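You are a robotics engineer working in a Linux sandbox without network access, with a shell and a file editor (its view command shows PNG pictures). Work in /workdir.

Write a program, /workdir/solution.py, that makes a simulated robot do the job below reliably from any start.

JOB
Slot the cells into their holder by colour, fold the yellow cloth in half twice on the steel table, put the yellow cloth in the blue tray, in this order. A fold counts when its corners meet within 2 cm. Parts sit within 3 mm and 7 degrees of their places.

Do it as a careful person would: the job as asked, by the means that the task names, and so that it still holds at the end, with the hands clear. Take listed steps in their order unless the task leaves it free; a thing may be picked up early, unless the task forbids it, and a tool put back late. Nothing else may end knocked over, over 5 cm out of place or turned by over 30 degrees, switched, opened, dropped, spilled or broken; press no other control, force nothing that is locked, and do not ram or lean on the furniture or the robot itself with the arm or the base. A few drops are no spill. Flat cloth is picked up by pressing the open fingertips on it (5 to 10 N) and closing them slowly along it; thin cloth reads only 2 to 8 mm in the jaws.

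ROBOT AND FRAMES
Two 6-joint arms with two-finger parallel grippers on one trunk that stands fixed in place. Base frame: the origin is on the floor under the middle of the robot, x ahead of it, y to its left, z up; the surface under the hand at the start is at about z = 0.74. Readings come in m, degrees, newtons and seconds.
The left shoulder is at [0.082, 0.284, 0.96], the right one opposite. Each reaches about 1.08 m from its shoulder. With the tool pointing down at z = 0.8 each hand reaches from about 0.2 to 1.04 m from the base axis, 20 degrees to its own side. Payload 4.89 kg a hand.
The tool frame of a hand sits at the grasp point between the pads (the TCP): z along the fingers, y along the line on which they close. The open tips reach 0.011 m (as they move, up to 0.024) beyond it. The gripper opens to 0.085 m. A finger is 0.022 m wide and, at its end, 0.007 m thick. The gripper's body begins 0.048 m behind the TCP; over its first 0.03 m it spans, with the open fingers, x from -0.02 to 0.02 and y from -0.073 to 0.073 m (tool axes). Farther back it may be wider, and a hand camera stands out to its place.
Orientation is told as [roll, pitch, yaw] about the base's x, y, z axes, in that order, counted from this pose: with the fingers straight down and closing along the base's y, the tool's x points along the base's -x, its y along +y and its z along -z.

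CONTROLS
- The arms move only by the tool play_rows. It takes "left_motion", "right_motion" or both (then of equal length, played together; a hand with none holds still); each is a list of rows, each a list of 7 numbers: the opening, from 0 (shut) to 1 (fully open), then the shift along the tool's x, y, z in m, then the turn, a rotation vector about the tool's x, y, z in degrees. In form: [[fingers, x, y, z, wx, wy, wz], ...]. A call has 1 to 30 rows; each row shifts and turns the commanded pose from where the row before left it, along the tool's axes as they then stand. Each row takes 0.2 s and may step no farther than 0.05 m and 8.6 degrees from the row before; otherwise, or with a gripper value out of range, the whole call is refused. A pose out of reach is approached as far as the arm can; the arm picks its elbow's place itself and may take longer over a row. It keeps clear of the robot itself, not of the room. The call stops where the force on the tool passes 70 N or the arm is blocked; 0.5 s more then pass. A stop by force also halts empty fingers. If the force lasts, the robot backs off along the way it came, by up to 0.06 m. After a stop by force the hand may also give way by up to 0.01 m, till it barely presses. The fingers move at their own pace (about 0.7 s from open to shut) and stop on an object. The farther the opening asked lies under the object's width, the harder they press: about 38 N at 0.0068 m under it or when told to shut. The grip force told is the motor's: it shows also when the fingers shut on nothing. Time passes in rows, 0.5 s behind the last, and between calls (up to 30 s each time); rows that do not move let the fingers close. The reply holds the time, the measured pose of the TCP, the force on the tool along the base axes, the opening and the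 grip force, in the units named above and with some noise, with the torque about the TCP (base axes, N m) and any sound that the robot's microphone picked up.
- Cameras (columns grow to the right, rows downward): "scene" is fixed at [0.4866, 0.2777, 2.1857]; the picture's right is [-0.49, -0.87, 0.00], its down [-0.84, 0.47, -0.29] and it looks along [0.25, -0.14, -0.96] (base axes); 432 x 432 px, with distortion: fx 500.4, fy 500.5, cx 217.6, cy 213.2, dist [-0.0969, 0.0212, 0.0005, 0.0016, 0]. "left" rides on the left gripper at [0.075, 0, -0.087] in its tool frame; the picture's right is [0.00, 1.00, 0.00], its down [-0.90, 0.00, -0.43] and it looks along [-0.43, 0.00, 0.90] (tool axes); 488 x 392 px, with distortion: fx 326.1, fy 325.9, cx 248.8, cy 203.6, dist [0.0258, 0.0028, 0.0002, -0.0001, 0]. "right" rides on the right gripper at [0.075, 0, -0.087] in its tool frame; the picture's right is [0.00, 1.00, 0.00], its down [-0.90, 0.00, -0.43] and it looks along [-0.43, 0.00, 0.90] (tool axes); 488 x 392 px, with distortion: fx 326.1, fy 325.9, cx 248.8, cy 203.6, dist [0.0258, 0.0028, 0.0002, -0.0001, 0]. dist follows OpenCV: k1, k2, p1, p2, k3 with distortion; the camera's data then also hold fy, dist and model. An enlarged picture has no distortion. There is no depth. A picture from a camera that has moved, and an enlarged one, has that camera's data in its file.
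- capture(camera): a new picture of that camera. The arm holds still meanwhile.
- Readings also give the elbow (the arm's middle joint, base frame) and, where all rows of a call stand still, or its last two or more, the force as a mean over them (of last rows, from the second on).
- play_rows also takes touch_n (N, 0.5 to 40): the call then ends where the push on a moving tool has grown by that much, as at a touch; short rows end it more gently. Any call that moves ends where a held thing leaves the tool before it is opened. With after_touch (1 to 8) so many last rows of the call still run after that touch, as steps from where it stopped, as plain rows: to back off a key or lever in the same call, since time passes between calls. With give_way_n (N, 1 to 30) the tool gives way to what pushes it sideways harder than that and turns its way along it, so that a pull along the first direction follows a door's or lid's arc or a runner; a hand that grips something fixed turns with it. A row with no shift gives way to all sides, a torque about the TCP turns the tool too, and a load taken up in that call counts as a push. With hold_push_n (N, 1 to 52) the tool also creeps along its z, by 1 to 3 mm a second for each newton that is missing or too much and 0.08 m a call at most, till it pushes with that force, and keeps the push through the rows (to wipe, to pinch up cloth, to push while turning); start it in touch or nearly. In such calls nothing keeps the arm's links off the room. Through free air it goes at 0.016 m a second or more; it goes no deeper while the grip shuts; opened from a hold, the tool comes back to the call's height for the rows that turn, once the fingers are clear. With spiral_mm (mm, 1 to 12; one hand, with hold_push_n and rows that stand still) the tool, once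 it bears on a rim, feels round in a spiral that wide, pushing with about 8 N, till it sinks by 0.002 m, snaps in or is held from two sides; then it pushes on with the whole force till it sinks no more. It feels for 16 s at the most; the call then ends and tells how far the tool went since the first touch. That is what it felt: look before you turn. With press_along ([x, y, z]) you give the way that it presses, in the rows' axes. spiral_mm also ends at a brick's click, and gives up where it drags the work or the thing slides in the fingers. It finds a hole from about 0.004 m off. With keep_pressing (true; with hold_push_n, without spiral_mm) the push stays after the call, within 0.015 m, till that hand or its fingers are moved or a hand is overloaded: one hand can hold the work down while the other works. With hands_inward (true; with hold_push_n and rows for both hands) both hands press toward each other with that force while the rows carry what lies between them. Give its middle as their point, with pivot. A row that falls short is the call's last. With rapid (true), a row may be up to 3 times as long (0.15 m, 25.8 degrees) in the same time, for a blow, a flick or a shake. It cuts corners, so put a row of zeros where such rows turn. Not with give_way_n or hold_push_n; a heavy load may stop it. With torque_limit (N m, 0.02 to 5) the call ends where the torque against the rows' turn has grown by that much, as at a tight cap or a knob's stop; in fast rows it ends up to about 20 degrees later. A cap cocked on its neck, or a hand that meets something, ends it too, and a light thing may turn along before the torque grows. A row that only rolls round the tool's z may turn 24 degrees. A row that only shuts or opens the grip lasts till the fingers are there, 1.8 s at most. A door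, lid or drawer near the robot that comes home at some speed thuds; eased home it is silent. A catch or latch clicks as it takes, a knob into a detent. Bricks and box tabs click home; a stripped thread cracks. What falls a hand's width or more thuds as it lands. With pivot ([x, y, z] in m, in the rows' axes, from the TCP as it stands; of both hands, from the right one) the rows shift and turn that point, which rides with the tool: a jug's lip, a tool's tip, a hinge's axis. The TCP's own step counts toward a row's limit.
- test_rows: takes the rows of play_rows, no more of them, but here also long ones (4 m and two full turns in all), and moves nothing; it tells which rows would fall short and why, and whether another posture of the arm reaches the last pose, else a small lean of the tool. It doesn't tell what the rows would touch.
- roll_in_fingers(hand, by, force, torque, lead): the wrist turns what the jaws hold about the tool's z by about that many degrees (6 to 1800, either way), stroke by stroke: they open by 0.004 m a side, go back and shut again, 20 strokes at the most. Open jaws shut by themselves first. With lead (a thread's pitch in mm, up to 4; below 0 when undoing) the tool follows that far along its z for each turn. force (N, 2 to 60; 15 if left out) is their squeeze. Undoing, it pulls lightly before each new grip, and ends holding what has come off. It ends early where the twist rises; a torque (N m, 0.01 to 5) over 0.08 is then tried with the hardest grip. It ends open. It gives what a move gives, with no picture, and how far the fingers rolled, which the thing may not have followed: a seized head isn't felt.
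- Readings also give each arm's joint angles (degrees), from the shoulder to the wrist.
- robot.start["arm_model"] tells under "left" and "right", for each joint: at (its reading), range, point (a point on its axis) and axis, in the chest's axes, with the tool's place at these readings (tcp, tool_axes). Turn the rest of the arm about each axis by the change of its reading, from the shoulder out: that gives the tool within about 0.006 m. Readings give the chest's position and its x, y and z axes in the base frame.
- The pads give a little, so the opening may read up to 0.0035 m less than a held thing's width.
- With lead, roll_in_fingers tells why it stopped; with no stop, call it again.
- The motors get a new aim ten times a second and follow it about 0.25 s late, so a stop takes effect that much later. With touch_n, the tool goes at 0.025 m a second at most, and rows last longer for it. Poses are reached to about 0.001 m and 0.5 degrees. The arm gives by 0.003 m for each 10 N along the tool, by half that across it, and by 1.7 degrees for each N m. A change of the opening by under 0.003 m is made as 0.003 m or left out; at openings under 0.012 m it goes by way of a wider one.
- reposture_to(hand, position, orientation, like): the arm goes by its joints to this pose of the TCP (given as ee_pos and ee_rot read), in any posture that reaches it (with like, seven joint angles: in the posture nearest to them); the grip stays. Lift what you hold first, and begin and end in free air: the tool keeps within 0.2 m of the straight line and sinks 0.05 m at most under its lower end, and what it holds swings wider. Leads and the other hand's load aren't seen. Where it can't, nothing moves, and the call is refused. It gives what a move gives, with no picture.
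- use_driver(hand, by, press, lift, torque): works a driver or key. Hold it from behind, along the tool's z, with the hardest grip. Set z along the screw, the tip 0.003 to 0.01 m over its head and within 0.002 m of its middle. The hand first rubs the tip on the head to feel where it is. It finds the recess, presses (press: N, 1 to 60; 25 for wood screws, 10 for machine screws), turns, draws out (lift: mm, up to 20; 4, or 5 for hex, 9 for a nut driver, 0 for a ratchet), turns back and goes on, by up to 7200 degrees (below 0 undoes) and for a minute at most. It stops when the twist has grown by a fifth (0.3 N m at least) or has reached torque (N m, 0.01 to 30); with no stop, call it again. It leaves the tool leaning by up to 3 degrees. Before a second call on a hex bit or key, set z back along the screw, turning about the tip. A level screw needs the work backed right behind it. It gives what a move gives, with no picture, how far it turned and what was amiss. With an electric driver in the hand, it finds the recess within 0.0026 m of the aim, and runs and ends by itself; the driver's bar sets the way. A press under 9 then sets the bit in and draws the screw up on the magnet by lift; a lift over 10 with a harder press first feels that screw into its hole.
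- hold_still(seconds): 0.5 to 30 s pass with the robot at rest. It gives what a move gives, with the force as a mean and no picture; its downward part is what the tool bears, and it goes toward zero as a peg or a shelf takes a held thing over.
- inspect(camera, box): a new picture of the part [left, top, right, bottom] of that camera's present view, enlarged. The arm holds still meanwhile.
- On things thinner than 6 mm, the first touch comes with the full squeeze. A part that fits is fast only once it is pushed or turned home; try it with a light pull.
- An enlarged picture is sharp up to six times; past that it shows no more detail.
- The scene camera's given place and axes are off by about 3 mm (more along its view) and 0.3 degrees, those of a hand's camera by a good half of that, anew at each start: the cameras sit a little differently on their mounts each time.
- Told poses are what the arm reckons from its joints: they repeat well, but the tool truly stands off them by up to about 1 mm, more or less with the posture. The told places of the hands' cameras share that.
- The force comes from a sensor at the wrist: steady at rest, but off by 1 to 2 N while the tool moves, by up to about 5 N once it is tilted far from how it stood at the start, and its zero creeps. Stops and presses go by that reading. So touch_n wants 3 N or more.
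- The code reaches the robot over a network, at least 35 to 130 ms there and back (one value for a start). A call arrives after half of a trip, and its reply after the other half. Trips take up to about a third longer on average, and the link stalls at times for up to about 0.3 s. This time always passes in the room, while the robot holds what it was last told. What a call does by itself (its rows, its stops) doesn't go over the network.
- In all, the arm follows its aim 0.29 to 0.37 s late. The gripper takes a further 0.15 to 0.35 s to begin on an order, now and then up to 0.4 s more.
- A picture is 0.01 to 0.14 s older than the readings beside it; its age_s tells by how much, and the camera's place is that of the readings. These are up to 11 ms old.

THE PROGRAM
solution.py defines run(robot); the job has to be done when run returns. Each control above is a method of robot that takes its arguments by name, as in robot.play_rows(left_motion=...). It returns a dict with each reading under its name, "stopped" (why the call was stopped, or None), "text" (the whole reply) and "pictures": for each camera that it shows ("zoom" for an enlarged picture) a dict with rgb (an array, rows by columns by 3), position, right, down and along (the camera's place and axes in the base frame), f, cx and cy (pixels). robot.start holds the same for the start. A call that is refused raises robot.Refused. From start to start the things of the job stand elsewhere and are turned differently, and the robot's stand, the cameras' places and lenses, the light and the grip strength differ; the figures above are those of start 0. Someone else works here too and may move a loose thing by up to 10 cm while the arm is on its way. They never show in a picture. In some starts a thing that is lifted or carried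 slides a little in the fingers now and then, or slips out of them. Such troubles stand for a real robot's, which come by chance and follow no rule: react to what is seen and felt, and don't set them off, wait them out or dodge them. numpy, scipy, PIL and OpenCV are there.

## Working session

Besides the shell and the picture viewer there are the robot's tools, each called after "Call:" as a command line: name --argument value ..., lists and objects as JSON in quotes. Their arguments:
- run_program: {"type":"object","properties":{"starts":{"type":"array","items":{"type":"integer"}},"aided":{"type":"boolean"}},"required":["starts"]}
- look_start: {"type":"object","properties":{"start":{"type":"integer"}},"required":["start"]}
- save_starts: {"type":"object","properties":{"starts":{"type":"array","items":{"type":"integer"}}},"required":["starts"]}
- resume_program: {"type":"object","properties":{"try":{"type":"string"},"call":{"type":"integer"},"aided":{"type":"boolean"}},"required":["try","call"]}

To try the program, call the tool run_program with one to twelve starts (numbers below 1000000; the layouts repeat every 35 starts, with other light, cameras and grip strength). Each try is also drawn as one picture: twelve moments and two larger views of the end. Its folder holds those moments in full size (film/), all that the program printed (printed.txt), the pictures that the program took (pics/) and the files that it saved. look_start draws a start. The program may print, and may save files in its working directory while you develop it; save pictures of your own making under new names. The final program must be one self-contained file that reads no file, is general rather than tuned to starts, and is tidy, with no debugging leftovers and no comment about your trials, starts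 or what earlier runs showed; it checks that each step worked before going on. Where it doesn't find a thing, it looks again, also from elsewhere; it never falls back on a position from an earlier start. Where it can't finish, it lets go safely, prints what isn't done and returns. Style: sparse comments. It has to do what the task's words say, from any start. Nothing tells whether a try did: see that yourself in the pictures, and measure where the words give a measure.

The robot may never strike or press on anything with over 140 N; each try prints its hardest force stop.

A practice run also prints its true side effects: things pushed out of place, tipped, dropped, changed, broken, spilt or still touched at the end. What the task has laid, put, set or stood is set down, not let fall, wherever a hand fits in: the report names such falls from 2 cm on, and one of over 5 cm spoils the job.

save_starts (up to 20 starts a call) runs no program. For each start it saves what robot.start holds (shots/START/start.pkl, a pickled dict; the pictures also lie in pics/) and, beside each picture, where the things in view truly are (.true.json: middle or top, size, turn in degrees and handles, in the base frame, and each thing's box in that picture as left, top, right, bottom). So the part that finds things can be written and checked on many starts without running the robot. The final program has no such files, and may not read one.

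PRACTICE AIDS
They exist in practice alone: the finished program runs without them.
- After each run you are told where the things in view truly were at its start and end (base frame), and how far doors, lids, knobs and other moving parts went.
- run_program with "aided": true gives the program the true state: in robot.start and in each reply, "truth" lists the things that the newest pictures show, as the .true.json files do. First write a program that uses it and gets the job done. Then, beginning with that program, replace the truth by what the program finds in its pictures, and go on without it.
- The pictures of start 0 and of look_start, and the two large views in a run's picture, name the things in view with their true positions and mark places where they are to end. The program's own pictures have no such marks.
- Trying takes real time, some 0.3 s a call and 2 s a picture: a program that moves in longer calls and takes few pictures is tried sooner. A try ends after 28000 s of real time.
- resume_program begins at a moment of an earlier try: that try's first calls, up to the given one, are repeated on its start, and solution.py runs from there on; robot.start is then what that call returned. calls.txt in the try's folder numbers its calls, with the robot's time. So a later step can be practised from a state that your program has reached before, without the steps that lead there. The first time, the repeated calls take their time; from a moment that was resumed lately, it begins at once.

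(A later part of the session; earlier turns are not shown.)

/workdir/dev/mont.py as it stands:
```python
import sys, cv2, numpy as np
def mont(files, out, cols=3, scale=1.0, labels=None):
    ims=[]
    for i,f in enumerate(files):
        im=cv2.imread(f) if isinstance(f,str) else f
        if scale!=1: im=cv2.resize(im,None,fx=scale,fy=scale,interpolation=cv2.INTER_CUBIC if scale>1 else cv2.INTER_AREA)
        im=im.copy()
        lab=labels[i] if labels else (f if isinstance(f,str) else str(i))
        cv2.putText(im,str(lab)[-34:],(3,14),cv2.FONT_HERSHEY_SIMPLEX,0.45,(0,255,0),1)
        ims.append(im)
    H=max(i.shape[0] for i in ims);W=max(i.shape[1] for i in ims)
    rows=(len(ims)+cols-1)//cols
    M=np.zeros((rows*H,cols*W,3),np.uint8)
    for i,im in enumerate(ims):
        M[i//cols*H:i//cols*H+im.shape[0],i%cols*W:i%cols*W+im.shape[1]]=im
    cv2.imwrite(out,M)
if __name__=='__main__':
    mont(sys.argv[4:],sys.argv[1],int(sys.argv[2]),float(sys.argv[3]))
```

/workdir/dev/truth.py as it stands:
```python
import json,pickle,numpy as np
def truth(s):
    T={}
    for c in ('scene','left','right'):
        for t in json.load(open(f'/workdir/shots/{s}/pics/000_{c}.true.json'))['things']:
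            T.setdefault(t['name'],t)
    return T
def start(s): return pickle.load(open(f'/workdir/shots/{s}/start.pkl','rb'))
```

```bash
cd /workdir/dev; python3 -c "
from truth import *
names=set()
for s in range(35):
    T=truth(s);S=start(s);names|=set(T)
    if s<27: continue
    cells=np.array([t['centre'] for n,t in T.items() if 'reference cell' in n and 'centre' in t])
    D=np.linalg.norm(cells[:,None]-cells[None],axis=2)+np.eye(len(cells))
    tb=T.get('steel table',{});c=T.get('yellow cloth',{});tr=T.get('cel tray',{})
    print(s,'tab',tb.get('top'),'cloth',c.get('centre'),'tray',tr.get('top'),tr.get('yaw'),'cells',len(cells),cells.min(0)[:2],cells.max(0)[:2],round(D.min(),3))
print(names)
for s in range(35):
    T=truth(s)
    for n in T:
        if 'holder' in n: print(s,T[s and n or n])
for s in range(0,35,3):
    c=truth(s)['yellow cloth'];print(s,(np.array(c['own_corners'])-np.array(c['centre'])*[1,1,0]).round(3).tolist(),c['lies_open'])
"
```

```text
27 tab None cloth [0.846, -0.023, 0.758] tray [0.79, -0.35, 0.744] -90.0 cells 10 [0.635 0.069] [0.875 0.466] 0.039
28 tab [1.024, -0.06, 0.74] cloth [0.779, -0.111, 0.757] tray [0.84, -0.4, 0.744] -90.0 cells 10 [0.731 0.017] [0.853 0.487] 0.033
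29 tab [0.974, -0.06, 0.74] cloth [0.76, -0.108, 0.758] tray [0.79, -0.4, 0.744] -90.0 cells 10 [0.627 0.053] [0.803 0.477] 0.035
30 tab [0.974, -0.01, 0.74] cloth [0.734, 0.006, 0.756] tray [0.79, -0.35, 0.744] -90.0 cells 10 [0.639 0.116] [0.795 0.471] 0.045
31 tab [0.974, -0.11, 0.74] cloth [0.805, -0.153, 0.757] tray [0.79, -0.45, 0.744] -90.0 cells 10 [ 0.617 -0.013] [0.846 0.348] 0.036
32 tab [0.974, -0.01, 0.74] cloth [0.773, -0.055, 0.757] tray [0.79, -0.35, 0.744] -90.0 cells 10 [0.607 0.104] [0.856 0.536] 0.046
33 tab [1.024, -0.01, 0.74] cloth [0.837, -0.062, 0.758] tray [0.84, -0.35, 0.744] -90.0 cells 10 [0.678 0.087] [0.854 0.475] 0.045
34 tab [1.074, -0.06, 0.74] cloth [0.85, -0.089, 0.758] tray [0.89, -0.4, 0.744] -90.0 cells 10 [0.742 0.089] [0.9   0.518] 0.045
{'blue reference cell', 'pink reference cell', 'steel table', 'wooden cell holder', 'cel tray', 'grey reference cell', 'red reference cell', 'purple reference cell', 'yellow cloth', 'blue tray', 'orange reference cell', 'yellow reference cell', 'black reference cell', 'green reference cell', 'white reference cell'}
1 {'name': 'wooden cell holder', 'centre': [0.86, 0.3, 0.753], 'size': [0.208, 0.096, 0.026], 'yaw': -90.0, 'tilt': 0, 'foot_top_z': [0.74, 0.766], 'box': [174, 131, 232, 181]}
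3 {'name': 'wooden cell holder', 'centre': [0.91, 0.2, 0.753], 'size': [0.208, 0.096, 0.026], 'yaw': -90.0, 'tilt': 0, 'foot_top_z': [0.74, 0.766], 'box': [112, 192, 182, 256]}
5 {'name': 'wooden cell holder', 'centre': [0.86, 0.3, 0.753], 'size': [0.208, 0.096, 0.026], 'yaw': -90.0, 'tilt': 0, 'foot_top_z': [0.74, 0.766], 'box': [130, 126, 198, 179]}
7 {'name': 'wooden cell holder', 'centre': [0.86, 0.3, 0.753], 'size': [0.208, 0.096, 0.026], 'yaw': -90.0, 'tilt': 0, 'foot_top_z': [0.74, 0.766], 'box': [177, 113, 231, 168]}
8 {'name': 'wooden cell holder', 'centre': [0.91, 0.3, 0.753], 'size': [0.208, 0.096, 0.026], 'yaw': -90.0, 'tilt': 0, 'foot_top_z': [0.74, 0.766], 'box': [141, 93, 210, 153]}
9 {'name': 'wooden cell holder', 'centre': [0.86, 0.2, 0.753], 'size': [0.208, 0.096, 0.026], 'yaw': -90.0, 'tilt': 0, 'foot_top_z': [0.74, 0.766], 'box': [149, 142, 210, 186]}
10 {'name': 'wooden cell holder', 'centre': [0.86, 0.3, 0.753], 'size': [0.208, 0.096, 0.026], 'yaw': -90.0, 'tilt': 0, 'foot_top_z': [0.74, 0.766], 'box': [180, 127, 239, 186]}
11 {'name': 'wooden cell holder', 'centre': [0.86, 0.35, 0.753], 'size': [0.208, 0.096, 0.026], 'yaw': -90.0, 'tilt': 0, 'foot_top_z': [0.74, 0.766], 'box': [104, 173, 174, 223]}
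12 {'name': 'wooden cell holder', 'centre': [0.86, 0.25, 0.753], 'size': [0.208, 0.096, 0.026], 'yaw': -90.0, 'tilt': 0, 'foot_top_z': [0.74, 0.766], 'box': [143, 149, 202, 185]}
14 {'name': 'wooden cell holder', 'centre': [0.86, 0.35, 0.753], 'size': [0.208, 0.096, 0.026], 'yaw': -90.0, 'tilt': 0, 'foot_top_z': [0.74, 0.766], 'box': [107, 115, 181, 167]}
15 {'name': 'wooden cell holder', 'centre': [0.86, 0.25, 0.753], 'size': [0.208, 0.096, 0.026], 'yaw': -90.0, 'tilt': 0, 'foot_top_z': [0.74, 0.766], 'box': [172, 143, 234, 196]}
17 {'name': 'wooden cell holder', 'centre': [0.86, 0.25, 0.753], 'size': [0.208, 0.096, 0.026], 'yaw': -90.0, 'tilt': 0, 'foot_top_z': [0.74, 0.766], 'box': [247, 107, 278, 160]}
18 {'name': 'wooden cell holder', 'centre': [0.91, 0.15, 0.753], 'size': [0.208, 0.096, 0.026], 'yaw': -90.0, 'tilt': 0, 'foot_top_z': [0.74, 0.766], 'box': [217, 116, 258, 174]}
19 {'name': 'wooden cell holder', 'centre': [0.96, 0.35, 0.753], 'size': [0.208, 0.096, 0.026], 'yaw': -90.0, 'tilt': 0, 'foot_top_z': [0.74, 0.766], 'box': [138, 140, 204, 192]}
21 {'name': 'wooden cell holder', 'centre': [0.86, 0.25, 0.753], 'size': [0.208, 0.096, 0.026], 'yaw': -90.0, 'tilt': 0, 'foot_top_z': [0.74, 0.766], 'box': [115, 182, 177, 227]}
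23 {'name': 'wooden cell holder', 'centre': [0.91, 0.25, 0.753], 'size': [0.208, 0.096, 0.026], 'yaw': -90.0, 'tilt': 0, 'foot_top_z': [0.74, 0.766], 'box': [136, 160, 195, 192]}
26 {'name': 'wooden cell holder', 'centre': [0.96, 0.2, 0.753], 'size': [0.208, 0.096, 0.026], 'yaw': -90.0, 'tilt': 0, 'foot_top_z': [0.74, 0.766], 'box': [230, 116, 270, 172]}
27 {'name': 'wooden cell holder', 'centre': [0.86, 0.3, 0.753], 'size': [0.208, 0.096, 0.026], 'yaw': -90.0, 'tilt': 0, 'foot_top_z': [0.74, 0.766], 'box': [92, 231, 170, 267]}
28 {'name': 'wooden cell holder', 'centre': [0.91, 0.25, 0.753], 'size': [0.208, 0.096, 0.026], 'yaw': -90.0, 'tilt': 0, 'foot_top_z': [0.74, 0.766], 'box': [147, 217, 194, 281]}
29 {'name': 'wooden cell holder', 'centre': [0.86, 0.25, 0.753], 'size': [0.208, 0.096, 0.026], 'yaw': -90.0, 'tilt': 0, 'foot_top_z': [0.74, 0.766], 'box': [164, 132, 229, 188]}
30 {'name': 'wooden cell holder', 'centre': [0.86, 0.3, 0.753], 'size': [0.208, 0.096, 0.026], 'yaw': -90.0, 'tilt': 0, 'foot_top_z': [0.74, 0.766], 'box': [143, 257, 195, 340]}
31 {'name': 'wooden cell holder', 'centre': [0.86, 0.2, 0.753], 'size': [0.208, 0.096, 0.026], 'yaw': -90.0, 'tilt': 0, 'foot_top_z': [0.74, 0.766], 'box': [101, 156, 173, 195]}
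32 {'name': 'wooden cell holder', 'centre': [0.86, 0.3, 0.753], 'size': [0.208, 0.096, 0.026], 'yaw': -90.0, 'tilt': 0, 'foot_top_z': [0.74, 0.766], 'box': [207, 129, 252, 187]}
0 [[0.021, 0.028, 0.741], [0.058, -0.069, 0.741], [-0.025, -0.103, 0.741], [-0.105, 0.118, 0.741]] 0.31
3 [[0.006, 0.034, 0.741], [0.077, -0.032, 0.741], [0.02, -0.099, 0.741], [-0.131, 0.083, 0.741]] 0.31
6 [[0.011, 0.048, 0.741], [0.056, -0.058, 0.741], [-0.004, -0.099, 0.741], [-0.111, 0.101, 0.741]] 0.31
9 [[0.028, 0.036, 0.741], [0.051, -0.072, 0.741], [-0.025, -0.119, 0.741], [-0.11, 0.107, 0.742]] 0.31
12 [[0.029, 0.041, 0.741], [0.06, -0.072, 0.741], [-0.031, -0.117, 0.741], [-0.086, 0.125, 0.741]] 0.34
15 [[0.004, 0.039, 0.741], [0.077, -0.041, 0.741], [0.006, -0.093, 0.741], [-0.138, 0.076, 0.741]] 0.3
18 [[0.002, 0.057, 0.741], [0.072, -0.04, 0.741], [0.008, -0.118, 0.741], [-0.144, 0.066, 0.741]] 0.33
21 [[0.02, 0.024, 0.742], [0.01, -0.079, 0.741], [-0.02, -0.105, 0.741], [-0.098, 0.101, 0.768]] 0.29
24 [[0.001, 0.048, 0.741], [0.085, -0.032, 0.741], [0.037, -0.086, 0.741], [-0.149, 0.053, 0.741]] 0.31
27 [[0.017, 0.04, 0.741], [0.058, -0.058, 0.741], [0.003, -0.108, 0.741], [-0.11, 0.094, 0.742]] 0.3
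30 [[0.014, 0.029, 0.741], [0.062, -0.055, 0.741], [0.013, -0.107, 0.741], [-0.134, 0.086, 0.741]] 0.32
33 [[-0.005, 0.052, 0.741], [0.082, -0.031, 0.741], [0.021, -0.089, 0.741], [-0.156, 0.037, 0.742]] 0.33
```

View /workdir/runs/003_start27/pics/000_scene.png

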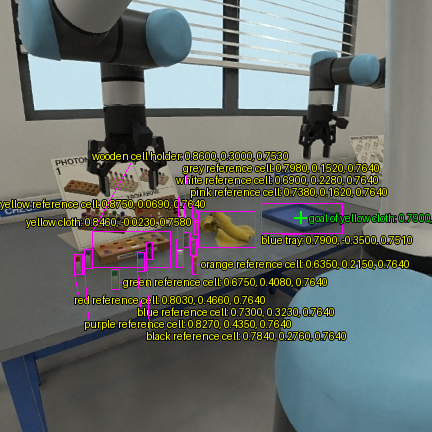

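```bash
cd /workdir; cat > dev/lib0.py <<'E'
import time, pickle
import cv2
import numpy as np
from scipy.spatial.transform import Rotation as Rot
np.set_printoptions(precision=4, suppress=True, linewidth=200)
DOWN = np.diag([-1.0, 1.0, -1.0])
HANDS = ("left", "right")
def rot(roll=0, pitch=0, yaw=0):
    return Rot.from_euler("xyz", [roll, pitch, yaw], degrees=True).as_matrix() @ DOWN
class Bot:
    def __init__(s, robot):
        s.r = robot; s.last = dict(robot.start); s.grip = {h: min(1.0, s.last[h + "_gripper_width"] / 0.085) for h in HANDS}; s.shots = {}
    def pose(s, h):
        return np.array(s.last[h + "_ee_pos"]), rot(*s.last[h + "_ee_rot"])
    def note(s, rep):
        s.last.update(rep); return rep
    def move(s, step=0.045, turn=8.0, hold=0, **kw):
        goals = {h: kw.pop(h) for h in HANDS if h in kw}
        n = 1; plan = {}
        for h, g in goals.items():
            p0, R0 = s.pose(h)
            p1 = p0 if g[0] is None else np.array(g[0], float)
            R1 = R0 if g[1] is None else g[1]
            if len(g) > 2: s.grip[h] = g[2]
            w = Rot.from_matrix(R0.T @ R1).as_rotvec()
            n = max(n, int(np.ceil(np.linalg.norm(p1 - p0) / step)), int(np.ceil(np.degrees(np.linalg.norm(w)) / turn)))
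            plan[h] = (p0, R0, p1, w)
        rows = {}
        for h, (p0, R0, p1, w) in plan.items():
            rows[h] = [[s.grip[h], *((R0 @ Rot.from_rotvec(w * i / n).as_matrix()).T @ (p1 - p0) / n), *np.degrees(w / n)] for i in range(n)]
            rows[h] += [[s.grip[h], 0, 0, 0, 0, 0, 0]] * hold
            rows[h] = [[float(x) for x in r] for r in rows[h]]
        for i in range(0, n + hold, 30):
            rep = s.note(s.r.play_rows(**{h + "_motion": r[i:i + 30] for h, r in rows.items()}, **kw))
            if rep["stopped"]: print("stopped:", rep["stopped"]); break
        return rep
    def shot(s, cam, name, box=None):
        rep = s.note(s.r.capture(camera=cam) if box is None else s.r.inspect(camera=cam, box=box))
        p = rep["pictures"][cam if box is None else "zoom"]
        s.shots[name] = p
        return p
    def dump(s):
        pickle.dump(s.shots, open("shots.pkl", "wb"))
E
cat > dev/e1.py <<'E'
def run(robot):
    b = Bot(robot)
    t=time.time()
    rep = b.move(left=([0.75, 0.30, 0.95], rot()), right=([0.70, -0.08, 1.05], rot()))
    print(rep.keys(), list(rep["pictures"]), rep["text"], time.time()-t)
    t=time.time()
    b.shot("left", "l0"); print(time.time()-t); b.shot("right", "r0")
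    b.shot("right", "r0z", [150,130,370,350])
    b.move(right=([0.60, -0.4, 1.05], rot()))
    b.move(left=([0.85, 0.30, 1.05], rot(0,-30,0)))
    p=b.shot("left", "poster")
    p=b.shot("left", "posterz", [100,60,400,330]); print({k:(v if k!='rgb' else v.shape) for k,v in p.items()})
    b.move(left=([0.82, 0.30, 0.95], rot(0,25,0)))
    b.shot("left", "top"); b.shot("left", "topz", [120,150,380,390])
    rep=b.move(left=([0.84, 0.30, 0.86], rot(0,0,0)))
    b.shot("left", "near"); b.shot("left", "nearz", [140,120,360,300])
    print(b.last["text"])
    rep=b.move(left=([0.72, 0.30, 0.86], rot(0,0,0)))
    b.shot("left", "cells"); b.shot("left", "cellsz", [140,120,360,300])
    print(robot.test_rows(left_motion=[[1,-0.1,0,0,0,0,0],[1,-0.1,0,0,0,0,0],[1,-0.03,0,0,0,0,0],[1,-0.03,0,0,0,0,0],[1,-0.03,0,0,0,0,0]]))
    b.shot("scene","sc",[120,100,320,300])
    b.dump()
E
cat dev/lib0.py dev/e1.py > solution.py
```

```text
(no output)
```

Call:
run_program --starts '[1]'

```text
start 1: the program ran to its end; ended at 14 s after 19 calls; force stops 0; side effects: none; picture: runs/004_start1/film.png
truly, at the start (base frame, m): red reference cell middle [0.859, 0.511, 0.764], turned 95.0 degrees; orange reference cell middle [0.67, 0.192, 0.764], turned 160.0 degrees; yellow reference cell middle [0.74, 0.27, 0.764], turned -51.0 degrees; green reference cell middle [0.722, 0.491, 0.764], turned -72.0 degrees; blue reference cell middle [0.627, 0.205, 0.764], turned 122.0 degrees; purple reference cell middle [0.672, 0.29, 0.764], turned 136.0 degrees; pink reference cell middle [0.86, 0.135, 0.764], turned -57.0 degrees; white reference cell middle [0.689, 0.461, 0.764], turned 90.0 degrees; black reference cell middle [0.633, 0.253, 0.764], turned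 58.0 degrees; yellow cloth middle [0.759, -0.023, 0.758], its own corners [[0.753, 0.042, 0.742], [0.835, -0.063, 0.741], [0.778, -0.127, 0.741], [0.608, 0.02, 0.741]], 31% lying open; steel table top [0.974, -0.01, 0.74], turned -90.0 degrees; cel tray top [0.79, -0.35, 0.744], turned -90.0 degrees; wooden cell holder middle [0.86, 0.3, 0.753], turned -90.0 degrees; blue tray middle [0.79, -0.35, 0.751], turned -90.0 degrees
truly, at the end (base frame, m): red reference cell middle [0.859, 0.511, 0.764], turned 95.0 degrees; orange reference cell middle [0.67, 0.192, 0.764], turned 160.0 degrees; yellow reference cell middle [0.74, 0.27, 0.764], turned -51.0 degrees; green reference cell middle [0.722, 0.491, 0.764], turned -72.0 degrees; blue reference cell middle [0.627, 0.205, 0.764], turned 122.0 degrees; purple reference cell middle [0.672, 0.29, 0.764], turned 136.0 degrees; pink reference cell middle [0.86, 0.135, 0.764], turned -57.0 degrees; grey reference cell middle [0.757, 0.228, 0.764], turned -155.0 degrees; black reference cell middle [0.633, 0.253, 0.764], turned 58.0 degrees; yellow cloth middle [0.759, -0.023, 0.758], its own corners [[0.753, 0.042, 0.742], [0.835, -0.063, 0.741], [0.778, -0.127, 0.741], [0.608, 0.02, 0.741]], 31% lying open; steel table top [0.974, -0.01, 0.74], turned -90.0 degrees; cel tray top [0.79, -0.35, 0.744], turned -90.0 degrees; wooden cell holder middle [0.86, 0.3, 0.753], turned -90.0 degrees; blue tray middle [0.79, -0.35, 0.751], turned -90.0 degrees; leaflet middle [1.132, 0.262, 0.873], turned -87.0 degrees
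dict_keys(['stopped', 'text', 'time', 'left_ee_pos', 'left_ee_rot', 'left_contact_force', 'left_ft_torque', 'left_gripper_width', 'left_gripper_force', 'left_joint angles', 'left_elbow', 'right_ee_pos', 'right_ee_rot', 'right_contact_force', 'right_ft_torque', 'right_gripper_width', 'right_gripper_force', 'right_joint angles', 'right_elbow', "left joints allow a turn about the tool's z of", "right joints allow a turn about the tool's z of", 'chest position', 'chest axes', 'pictures']) [] time: 2.4
left_ee_pos: [0.7494, 0.2997, 0.9505]
left_ee_rot: [0.0, -0.1, 0.1]
left_contact_force: [0.1, 0.0, -0.7]
left_ft_torque: [0.0, 0.03, 0.0]
left_gripper_width: 0.0851
left_gripper_force: 0.1
left_joint angles: [-1.1, 30.8, 0.0, 79.0, 109.8, 90.0, -1.0]
left_elbow: [0.2779, 0.417, 1.325]
right_ee_pos: [0.7001, -0.0803, 1.05]
right_ee_rot: [0.0, 0.0, 0.1]
right_contact_force: [0.1, 0.5, 0.3]
right_ft_torque: [-0.06, 0.03, 0.02]
right_gripper_width: 0.0851
right_gripper_force: 0.1
right_joint angles: [17.3, 31.4, 0.0, 63.2, 94.6, 90.0, 17.3]
right_elbow: [0.2688, -0.3469, 1.323]
left joints allow a turn about the tool's z of: [170.0, -170.0]
right joints allow a turn about the tool's z of: [150.0, -190.0]
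chest position: [-0.0, -0.0001, 0.96]
chest axes: [[1.0, 0.0, 0.0], [0.0, 1.0, 0.0], [0.0, 0.0, 1.0]] 3.6853911876678467
1.156097173690796
{'position': array([0.7418, 0.3002, 1.0883]), 'right': array([-0.0023,  1.    ,  0.0003]), 'down': array([0.5679, 0.0011, 0.8231]), 'along': array([ 0.8231,  0.002 , -0.5679]), 'f': 474.9, 'cx': 242.1, 'cy': 208.1, 'age_s': 0.054, 'rgb': (392, 488, 3)}
2.18 times; it has an f, cx and cy of its own
{'stopped': None, 'text': 'left hand would fall short: row 4, 5 (row 4: joint 3 at its end (1 is at the shoulder); short by 0.012 m and 0.0 degrees; no clear posture reaches the last pose from here; it does with the tool turned by [0.0, -30.0, 0.0] degrees about the base axes)', 'left hand would fall short': 'row 4, 5 (row 4: joint 3 at its end (1 is at the shoulder); short by 0.012 m and 0.0 degrees; no clear posture reaches the last pose from here; it does with the tool turned by [0.0, -30.0, 0.0] degrees about the base axes)', 'pictures': {}}
```

```bash
cd /workdir; ls -R runs/004_start1 | head -60; cat runs/004_start1/calls.txt | cut -c1-200; cat runs/004_start1/printed.txt | tail -30 | cut -c1-200
```

```text
runs/004_start1:
calls.txt
film
film.png
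pics
printed.txt
shots.pkl
solution.py

runs/004_start1/film:
00_0s.png
01_0s.png
02_7s.png
03_7s.png
04_7s.png
05_7s.png
06_14s.png
07_14s.png
08_14s.png
09_14s.png
10_14s.png
11_14s.png

runs/004_start1/pics:
000_left.json
000_left.png
000_right.json
000_right.png
000_scene.json
000_scene.png
002_left.json
002_left.png
003_right.json
003_right.png
004_zoom.json
004_zoom.png
008_left.json
008_left.png
009_zoom.json
009_zoom.png
011_left.json
011_left.png
012_zoom.json
012_zoom.png
014_left.json
014_left.png
015_zoom.json
015_zoom.png
018_left.json
018_left.png
019_zoom.json
019_zoom.png
021_zoom.json
021_zoom.png
1 2.4 s play_rows
2 2.4 s capture
3 2.5 s capture
4 2.6 s inspect
5 4.9 s play_rows
6 7.5 s play_rows
7 7.5 s capture
8 7.6 s inspect
9 9.9 s play_rows
10 9.9 s capture
11 10.0 s inspect
12 11.5 s play_rows
13 11.6 s capture
14 11.7 s inspect
15 13.8 s play_rows
16 13.9 s capture
17 13.9 s inspect
18 14.0 s test_rows
19 14.1 s inspect
dict_keys(['stopped', 'text', 'time', 'left_ee_pos', 'left_ee_rot', 'left_contact_force', 'left_ft_torque', 'left_gripper_width', 'left_gripper_force', 'left_joint angles', 'left_elbow', 'right_ee_pos
left_ee_pos: [0.7494, 0.2997, 0.9505]
left_ee_rot: [0.0, -0.1, 0.1]
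left_contact_force: [0.1, 0.0, -0.7]
left_ft_torque: [0.0, 0.03, 0.0]
left_gripper_width: 0.0851
left_gripper_force: 0.1
left_joint angles: [-1.1, 30.8, 0.0, 79.0, 109.8, 90.0, -1.0]
left_elbow: [0.2779, 0.417, 1.325]
right_ee_pos: [0.7001, -0.0803, 1.05]
right_ee_rot: [0.0, 0.0, 0.1]
right_contact_force: [0.1, 0.5, 0.3]
right_ft_torque: [-0.06, 0.03, 0.02]
right_gripper_width: 0.0851
right_gripper_force: 0.1
right_joint angles: [17.3, 31.4, 0.0, 63.2, 94.6, 90.0, 17.3]
right_elbow: [0.2688, -0.3469, 1.323]
left joints allow a turn about the tool's z of: [170.0, -170.0]
right joints allow a turn about the tool's z of: [150.0, -190.0]
chest position: [-0.0, -0.0001, 0.96]
chest axes: [[1.0, 0.0, 0.0], [0.0, 1.0, 0.0], [0.0, 0.0, 1.0]] 3.6853911876678467
1.156097173690796
{'position': array([0.7418, 0.3002, 1.0883]), 'right': array([-0.0023,  1.    ,  0.0003]), 'down': array([0.5679, 0.0011, 0.8231]), 'along': array([ 0.8231,  0.002 , -0.5679]), 'f': 474.9, 'cx': 242.1
2.18 times; it has an f, cx and cy of its own
{'stopped': None, 'text': 'left hand would fall short: row 4, 5 (row 4: joint 3 at its end (1 is at the shoulder); short by 0.012 m and 0.0 degrees; no clear posture reaches the last pose from here; i
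```

```bash
cd /workdir; P=runs/004_start1/pics; python3 dev/mont.py view/a.png 3 1.2 $P/002_left.png $P/003_right.png $P/004_zoom.png $P/009_zoom.png $P/011_left.png $P/012_zoom.png $P/014_left.png $P/015_zoom.png $P/019_zoom.png; python3 dev/mont.py view/b.png 1 2.5 $P/009_zoom.png
```

```text
(no output)
```

View /workdir/view/a.png

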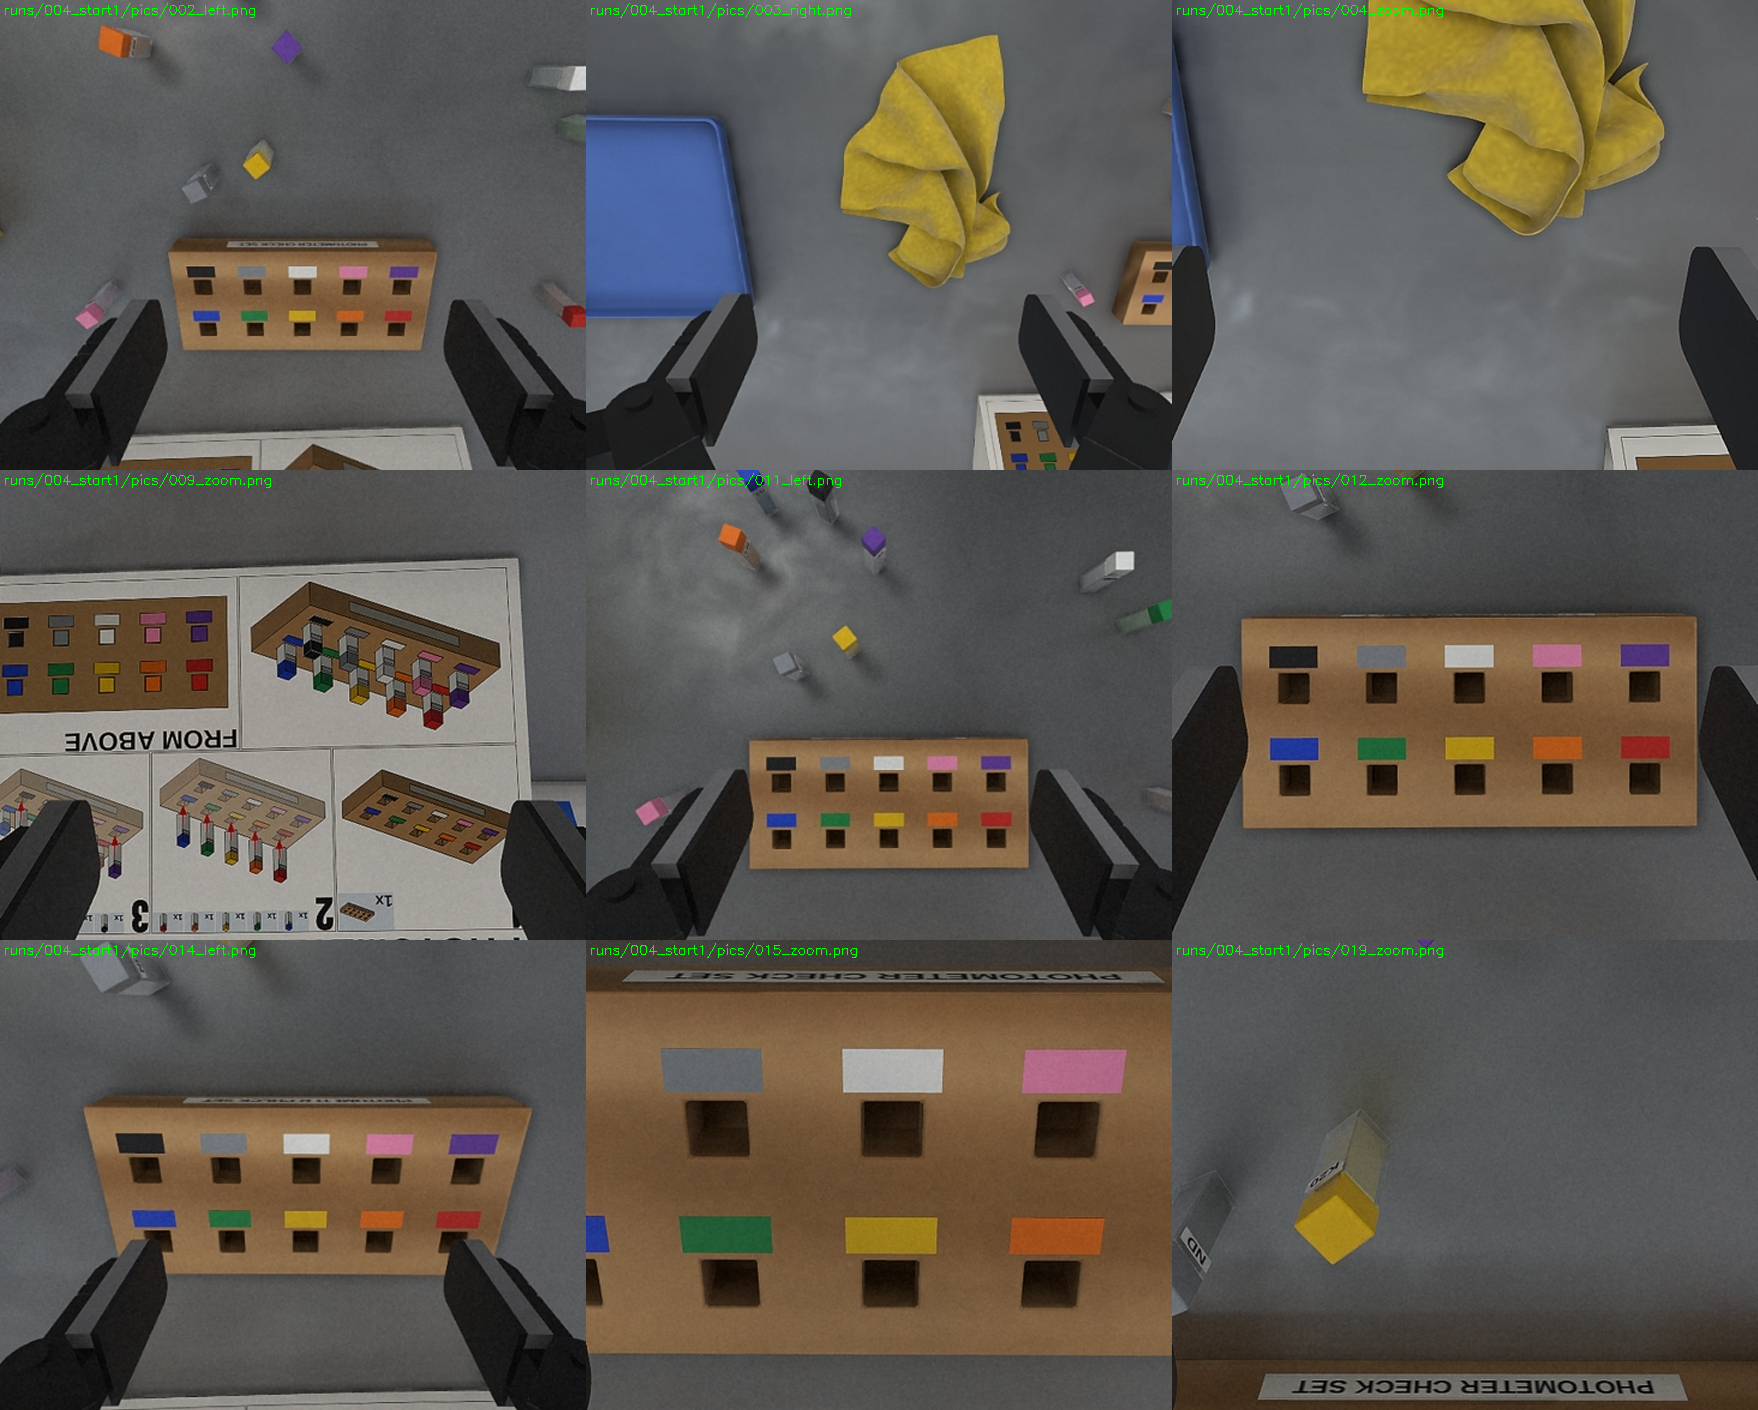

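View /workdir/view/b.png

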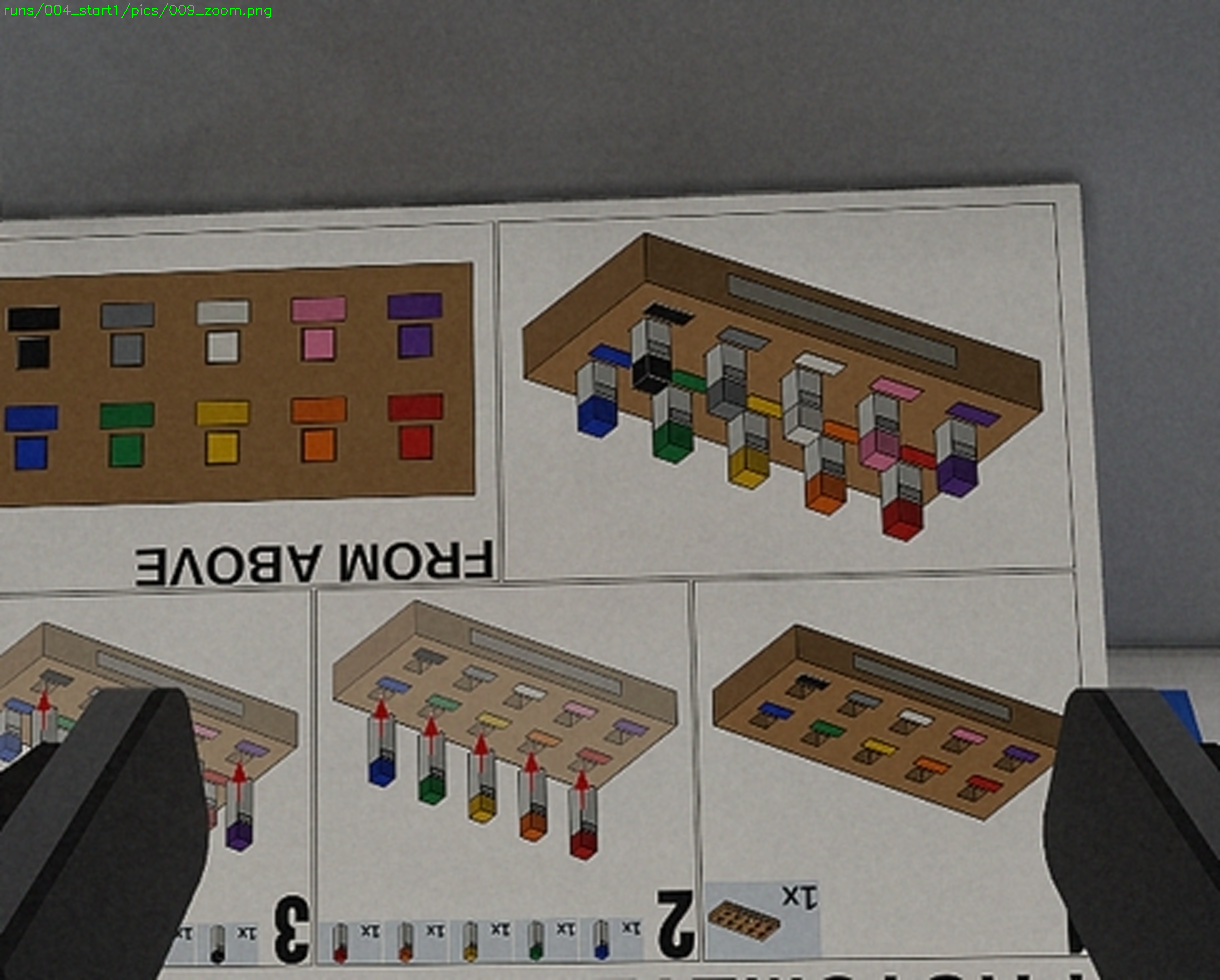

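```bash
cd /workdir; cat > dev/e2.py <<'E'
def tr(rep):
    for t in (rep.get("truth") or []):
        if t["name"]=="yellow cloth": return t
def show(b,h,tag):
    L=b.last; print(tag, L["time"], L[h+"_ee_pos"], L[h+"_ee_rot"], "F",L[h+"_contact_force"], "w",L[h+"_gripper_width"], L[h+"_gripper_force"], L["stopped"], round(time.time()-T0,1))
def pinch(b,h,xy,R,w=0.45):
    b.move(**{h:([*xy,0.80],R,w)}); show(b,h,"above")
    b.move(**{h:([*xy,0.745],R,w)},touch_n=5,step=0.01); show(b,h,"touch")
    b.shot(h,h+"touch")
    rows=[[float(g),0,0,0,0,0,0] for g in np.linspace(w,0,12)]+[[0,0,0,0,0,0,0]]*2
    r=b.note(b.r.play_rows(**{h+"_motion":rows},hold_push_n=7)); b.grip[h]=0; show(b,h,"shut"); print(r["text"][:300])
    b.shot(h,h+"shut")
def run(robot):
    global T0; T0=time.time()
    b = Bot(robot)
    print(type(robot.start["truth"]), str(robot.start["truth"])[:300])
    b.move(right=([0.70, -0.08, 0.95], rot()))
    b.shot("right","z0",[150,0,370,200]); b.shot("right","z1",[150,120,370,320])
    b.move(right=([0.72, -0.25, 0.95], rot()))
    pinch(b,"left",[0.608+0.024,0.02-0.012],rot(0,0,-30),0.4)
    b.move(left=([0.63,0.03,0.80],None)); show(b,"left","lift")
    b.shot("left","l1")
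    pinch(b,"right",[0.778-0.003,-0.127+0.022],rot(0,0,60),0.4)
    b.move(right=([0.775,-0.12,0.80],None)); show(b,"right","lift")
    b.shot("right","r1")
    b.move(left=([0.66,0.08,1.1],rot(0,0,0)),right=([0.66,-0.16,1.1],rot(0,0,0)),step=0.03,hold=3)
    show(b,"left","up");show(b,"right","up")
    b.shot("scene","s1",[160,140,340,320]); print(tr(b.last))
    b.shot("left","l2");b.shot("right","r2")
    b.dump()
E
cat dev/lib0.py dev/e2.py > solution.py
```

```text
(no output)
```

Call:
run_program --starts '[1]' --aided true

```text
start 1: the program ran to its end; ended at 29 s after 22 calls; force stops 0; side effects: cel cloth is still touched; picture: runs/005_start1/film.png
truly, at the start (base frame, m): red reference cell middle [0.859, 0.511, 0.764], turned 95.0 degrees; orange reference cell middle [0.67, 0.192, 0.764], turned 160.0 degrees; yellow reference cell middle [0.74, 0.27, 0.764], turned -51.0 degrees; green reference cell middle [0.722, 0.491, 0.764], turned -72.0 degrees; blue reference cell middle [0.627, 0.205, 0.764], turned 122.0 degrees; purple reference cell middle [0.672, 0.29, 0.764], turned 136.0 degrees; pink reference cell middle [0.86, 0.135, 0.764], turned -57.0 degrees; white reference cell middle [0.689, 0.461, 0.764], turned 90.0 degrees; black reference cell middle [0.633, 0.253, 0.764], turned 58.0 degrees; yellow cloth middle [0.759, -0.023, 0.758], its own corners [[0.753, 0.042, 0.742], [0.835, -0.063, 0.741], [0.778, -0.127, 0.741], [0.608, 0.02, 0.741]], 31% lying open; steel table top [0.974, -0.01, 0.74], turned -90.0 degrees; cel tray top [0.79, -0.35, 0.744], turned -90.0 degrees; wooden cell holder middle [0.86, 0.3, 0.753], turned -90.0 degrees; blue tray middle [0.79, -0.35, 0.751], turned -90.0 degrees
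truly, at the end (base frame, m): red reference cell middle [0.859, 0.511, 0.764], turned 95.0 degrees; orange reference cell middle [0.67, 0.192, 0.764], turned 160.0 degrees; yellow reference cell middle [0.74, 0.27, 0.764], turned -51.0 degrees; green reference cell middle [0.722, 0.491, 0.764], turned -72.0 degrees; blue reference cell middle [0.627, 0.205, 0.764], turned 122.0 degrees; purple reference cell middle [0.672, 0.29, 0.764], turned 136.0 degrees; pink reference cell middle [0.86, 0.135, 0.764], turned -57.0 degrees; white reference cell middle [0.689, 0.461, 0.764], turned 90.0 degrees; grey reference cell middle [0.757, 0.228, 0.764], turned -155.0 degrees; black reference cell middle [0.633, 0.253, 0.764], turned 58.0 degrees; yellow cloth middle [0.749, -0.044, 0.781], its own corners [[0.764, 0.059, 0.741], [0.829, -0.074, 0.741], [0.71, -0.159, 0.922], [0.582, 0.029, 0.741]], 40% lying open; steel table top [0.974, -0.01, 0.74], turned -90.0 degrees; cel tray top [0.79, -0.35, 0.744], turned -90.0 degrees; blue tray middle [0.79, -0.35, 0.751], turned -90.0 degrees; wooden cell holder middle [0.86, 0.3, 0.753], turned -90.0 degrees
 w 0.0339 0.4 stopped in row 5 (left hand): the force on the tool changed by as much as was asked; the commanded pose now lies on the row's line, as far along as the tool got 20.6
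shut 14.2 [0.6324, 0.0086, 0.7661] [0.1, -0.2, -30.4] F [-0.2, -1.3, 6.2] w 0.0011 21.9 None 42.7
time: 14.2
left_ee_pos: [0.6324, 0.0086, 0.7661]
left_ee_rot: [0.1, -0.2, -30.4]
left_contact_force: [-0.2, -1.3, 6.2]
left_mean force: [-0.46, -0.38, 6.73]
left_ft_torque: [0.02, -0.03, 0.04]
left_gripper_width: 0.0011
left_gripper_force: 21.9
left_joint angles: [24.8, 44.1, 0.0, 86.9, 131.2, 90.1,
lift 16.0 [0.6295, 0.029, 0.797] [0.1, 0.0, -30.3] F [-0.3, 0.0, -0.6] w 0.0011 21.9 None 55.8
above 19.3 [0.7757, -0.1062, 0.8001] [0.1, 0.2, 59.7] F [-0.3, 0.8, -0.3] w 0.0339 0.0 None 77.1
stopped: stopped in row 5 (right hand): the force on the tool changed by as much as was asked; the commanded pose now lies on the row's line, as far along as the tool got
touch 21.7 [0.7747, -0.1057, 0.7648] [-0.1, -0.1, 60.1] F [0.2, 0.1, 2.1] w 0.0339 0.3 stopped in row 5 (right hand): the force on the tool changed by as much as was asked; the commanded pose now lies on the row's line, as far along as the tool got 91.0
shut 26.3 [0.7754, -0.1054, 0.7656] [-0.3, -0.2, 60.1] F [1.3, -0.9, 6.3] w 0.0011 21.4 None 117.9
time: 26.3
left_ee_pos: [0.6294, 0.0291, 0.797]
left_ee_rot: [0.1, 0.0, -30.3]
left_contact_force: [0.0, 0.0, -0.5]
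left_mean force: [-0.17, -0.13, -0.52]
left_ft_torque: [0.0, 0.0, 0.02]
left_gripper_width: 0.0011
left_gripper_force: 21.9
left_joint angles: [23.3, 40.0, 0.0, 89.1, 129.1, 90.1, -7.0
lift 27.2 [0.7742, -0.1197, 0.7965] [-0.1, -0.3, 60.1] F [0.3, 0.9, -0.9] w 0.0011 22.4 None 124.8
stopped: stopped in row 6 (left hand): the held thing left the tool; the commanded pose is now the measured one
up 29.0 [0.645, 0.0548, 0.9488] [-0.1, 0.0, -15.2] F [-0.2, 0.2, -1.0] w 0.0 18.3 stopped in row 6 (left hand): the held thing left the tool; the commanded pose is now the measured one 138.1
up 29.0 [0.7181, -0.1399, 0.9491] [-0.4, -0.3, 30.1] F [0.1, 0.2, -0.7] w 0.0008 22.0 stopped in row 6 (left hand): the held thing left the tool; the commanded pose is now the measured one 138.1
{'name': 'yellow cloth', 'centre': [0.749, -0.044, 0.78], 'corners': [[0.809, 0.057, 0.748], [0.582, 0.029, 0.741], [0.71, -0.159, 0.921], [0.851, -0.05, 0.775]], 'top_z': 0.928, 'own_corners': [[0.764, 0.059, 0.741], [0.829, -0.074, 0.741], [0.71, -0.159, 0.921], [0.582, 0.029, 0.741]], 'lies_open': 0.4}
```

```bash
cd /workdir; P=runs/005_start1/pics; ls $P | grep png | tr '\n' ' '; head -8 runs/005_start1/printed.txt | cut -c1-200;  python3 dev/mont.py view/a.png 4 0.9 $(ls $P/*.png | grep -v 000_)
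```

```text
000_left.png 000_right.png 000_scene.png 002_zoom.png 003_zoom.png 008_left.png 011_left.png 013_left.png 017_right.png 020_right.png 022_right.png 024_zoom.png 025_left.png 026_right.png <class 'list'> [{'name': 'red reference cell', 'centre': [0.859, 0.511, 0.764], 'size': [0.012, 0.012, 0.048], 'yaw': 95.0, 'tilt': 0, 'foot_top_z': [0.74, 0.788]}, {'name': 'orange reference cell', '
above 7.6 [0.632, 0.0084, 0.8003] [-0.1, 0.0, -29.8] F [0.0, 0.0, -0.2] w 0.0339 0.1 None 13.0
stopped: stopped in row 5 (left hand): the force on the tool changed by as much as was asked; the commanded pose now lies on the row's line, as far along as the tool got
touch 10.1 [0.6324, 0.0086, 0.7655] [-0.1, 0.1, -30.3] F [-0.2, -0.1, 1.3] w 0.0339 0.4 stopped in row 5 (left hand): the force on the tool changed by as much as was asked; the commanded pose now lies
shut 14.2 [0.6324, 0.0086, 0.7661] [0.1, -0.2, -30.4] F [-0.2, -1.3, 6.2] w 0.0011 21.9 None 42.7
time: 14.2
left_ee_pos: [0.6324, 0.0086, 0.7661]
left_ee_rot: [0.1, -0.2, -30.4]
```

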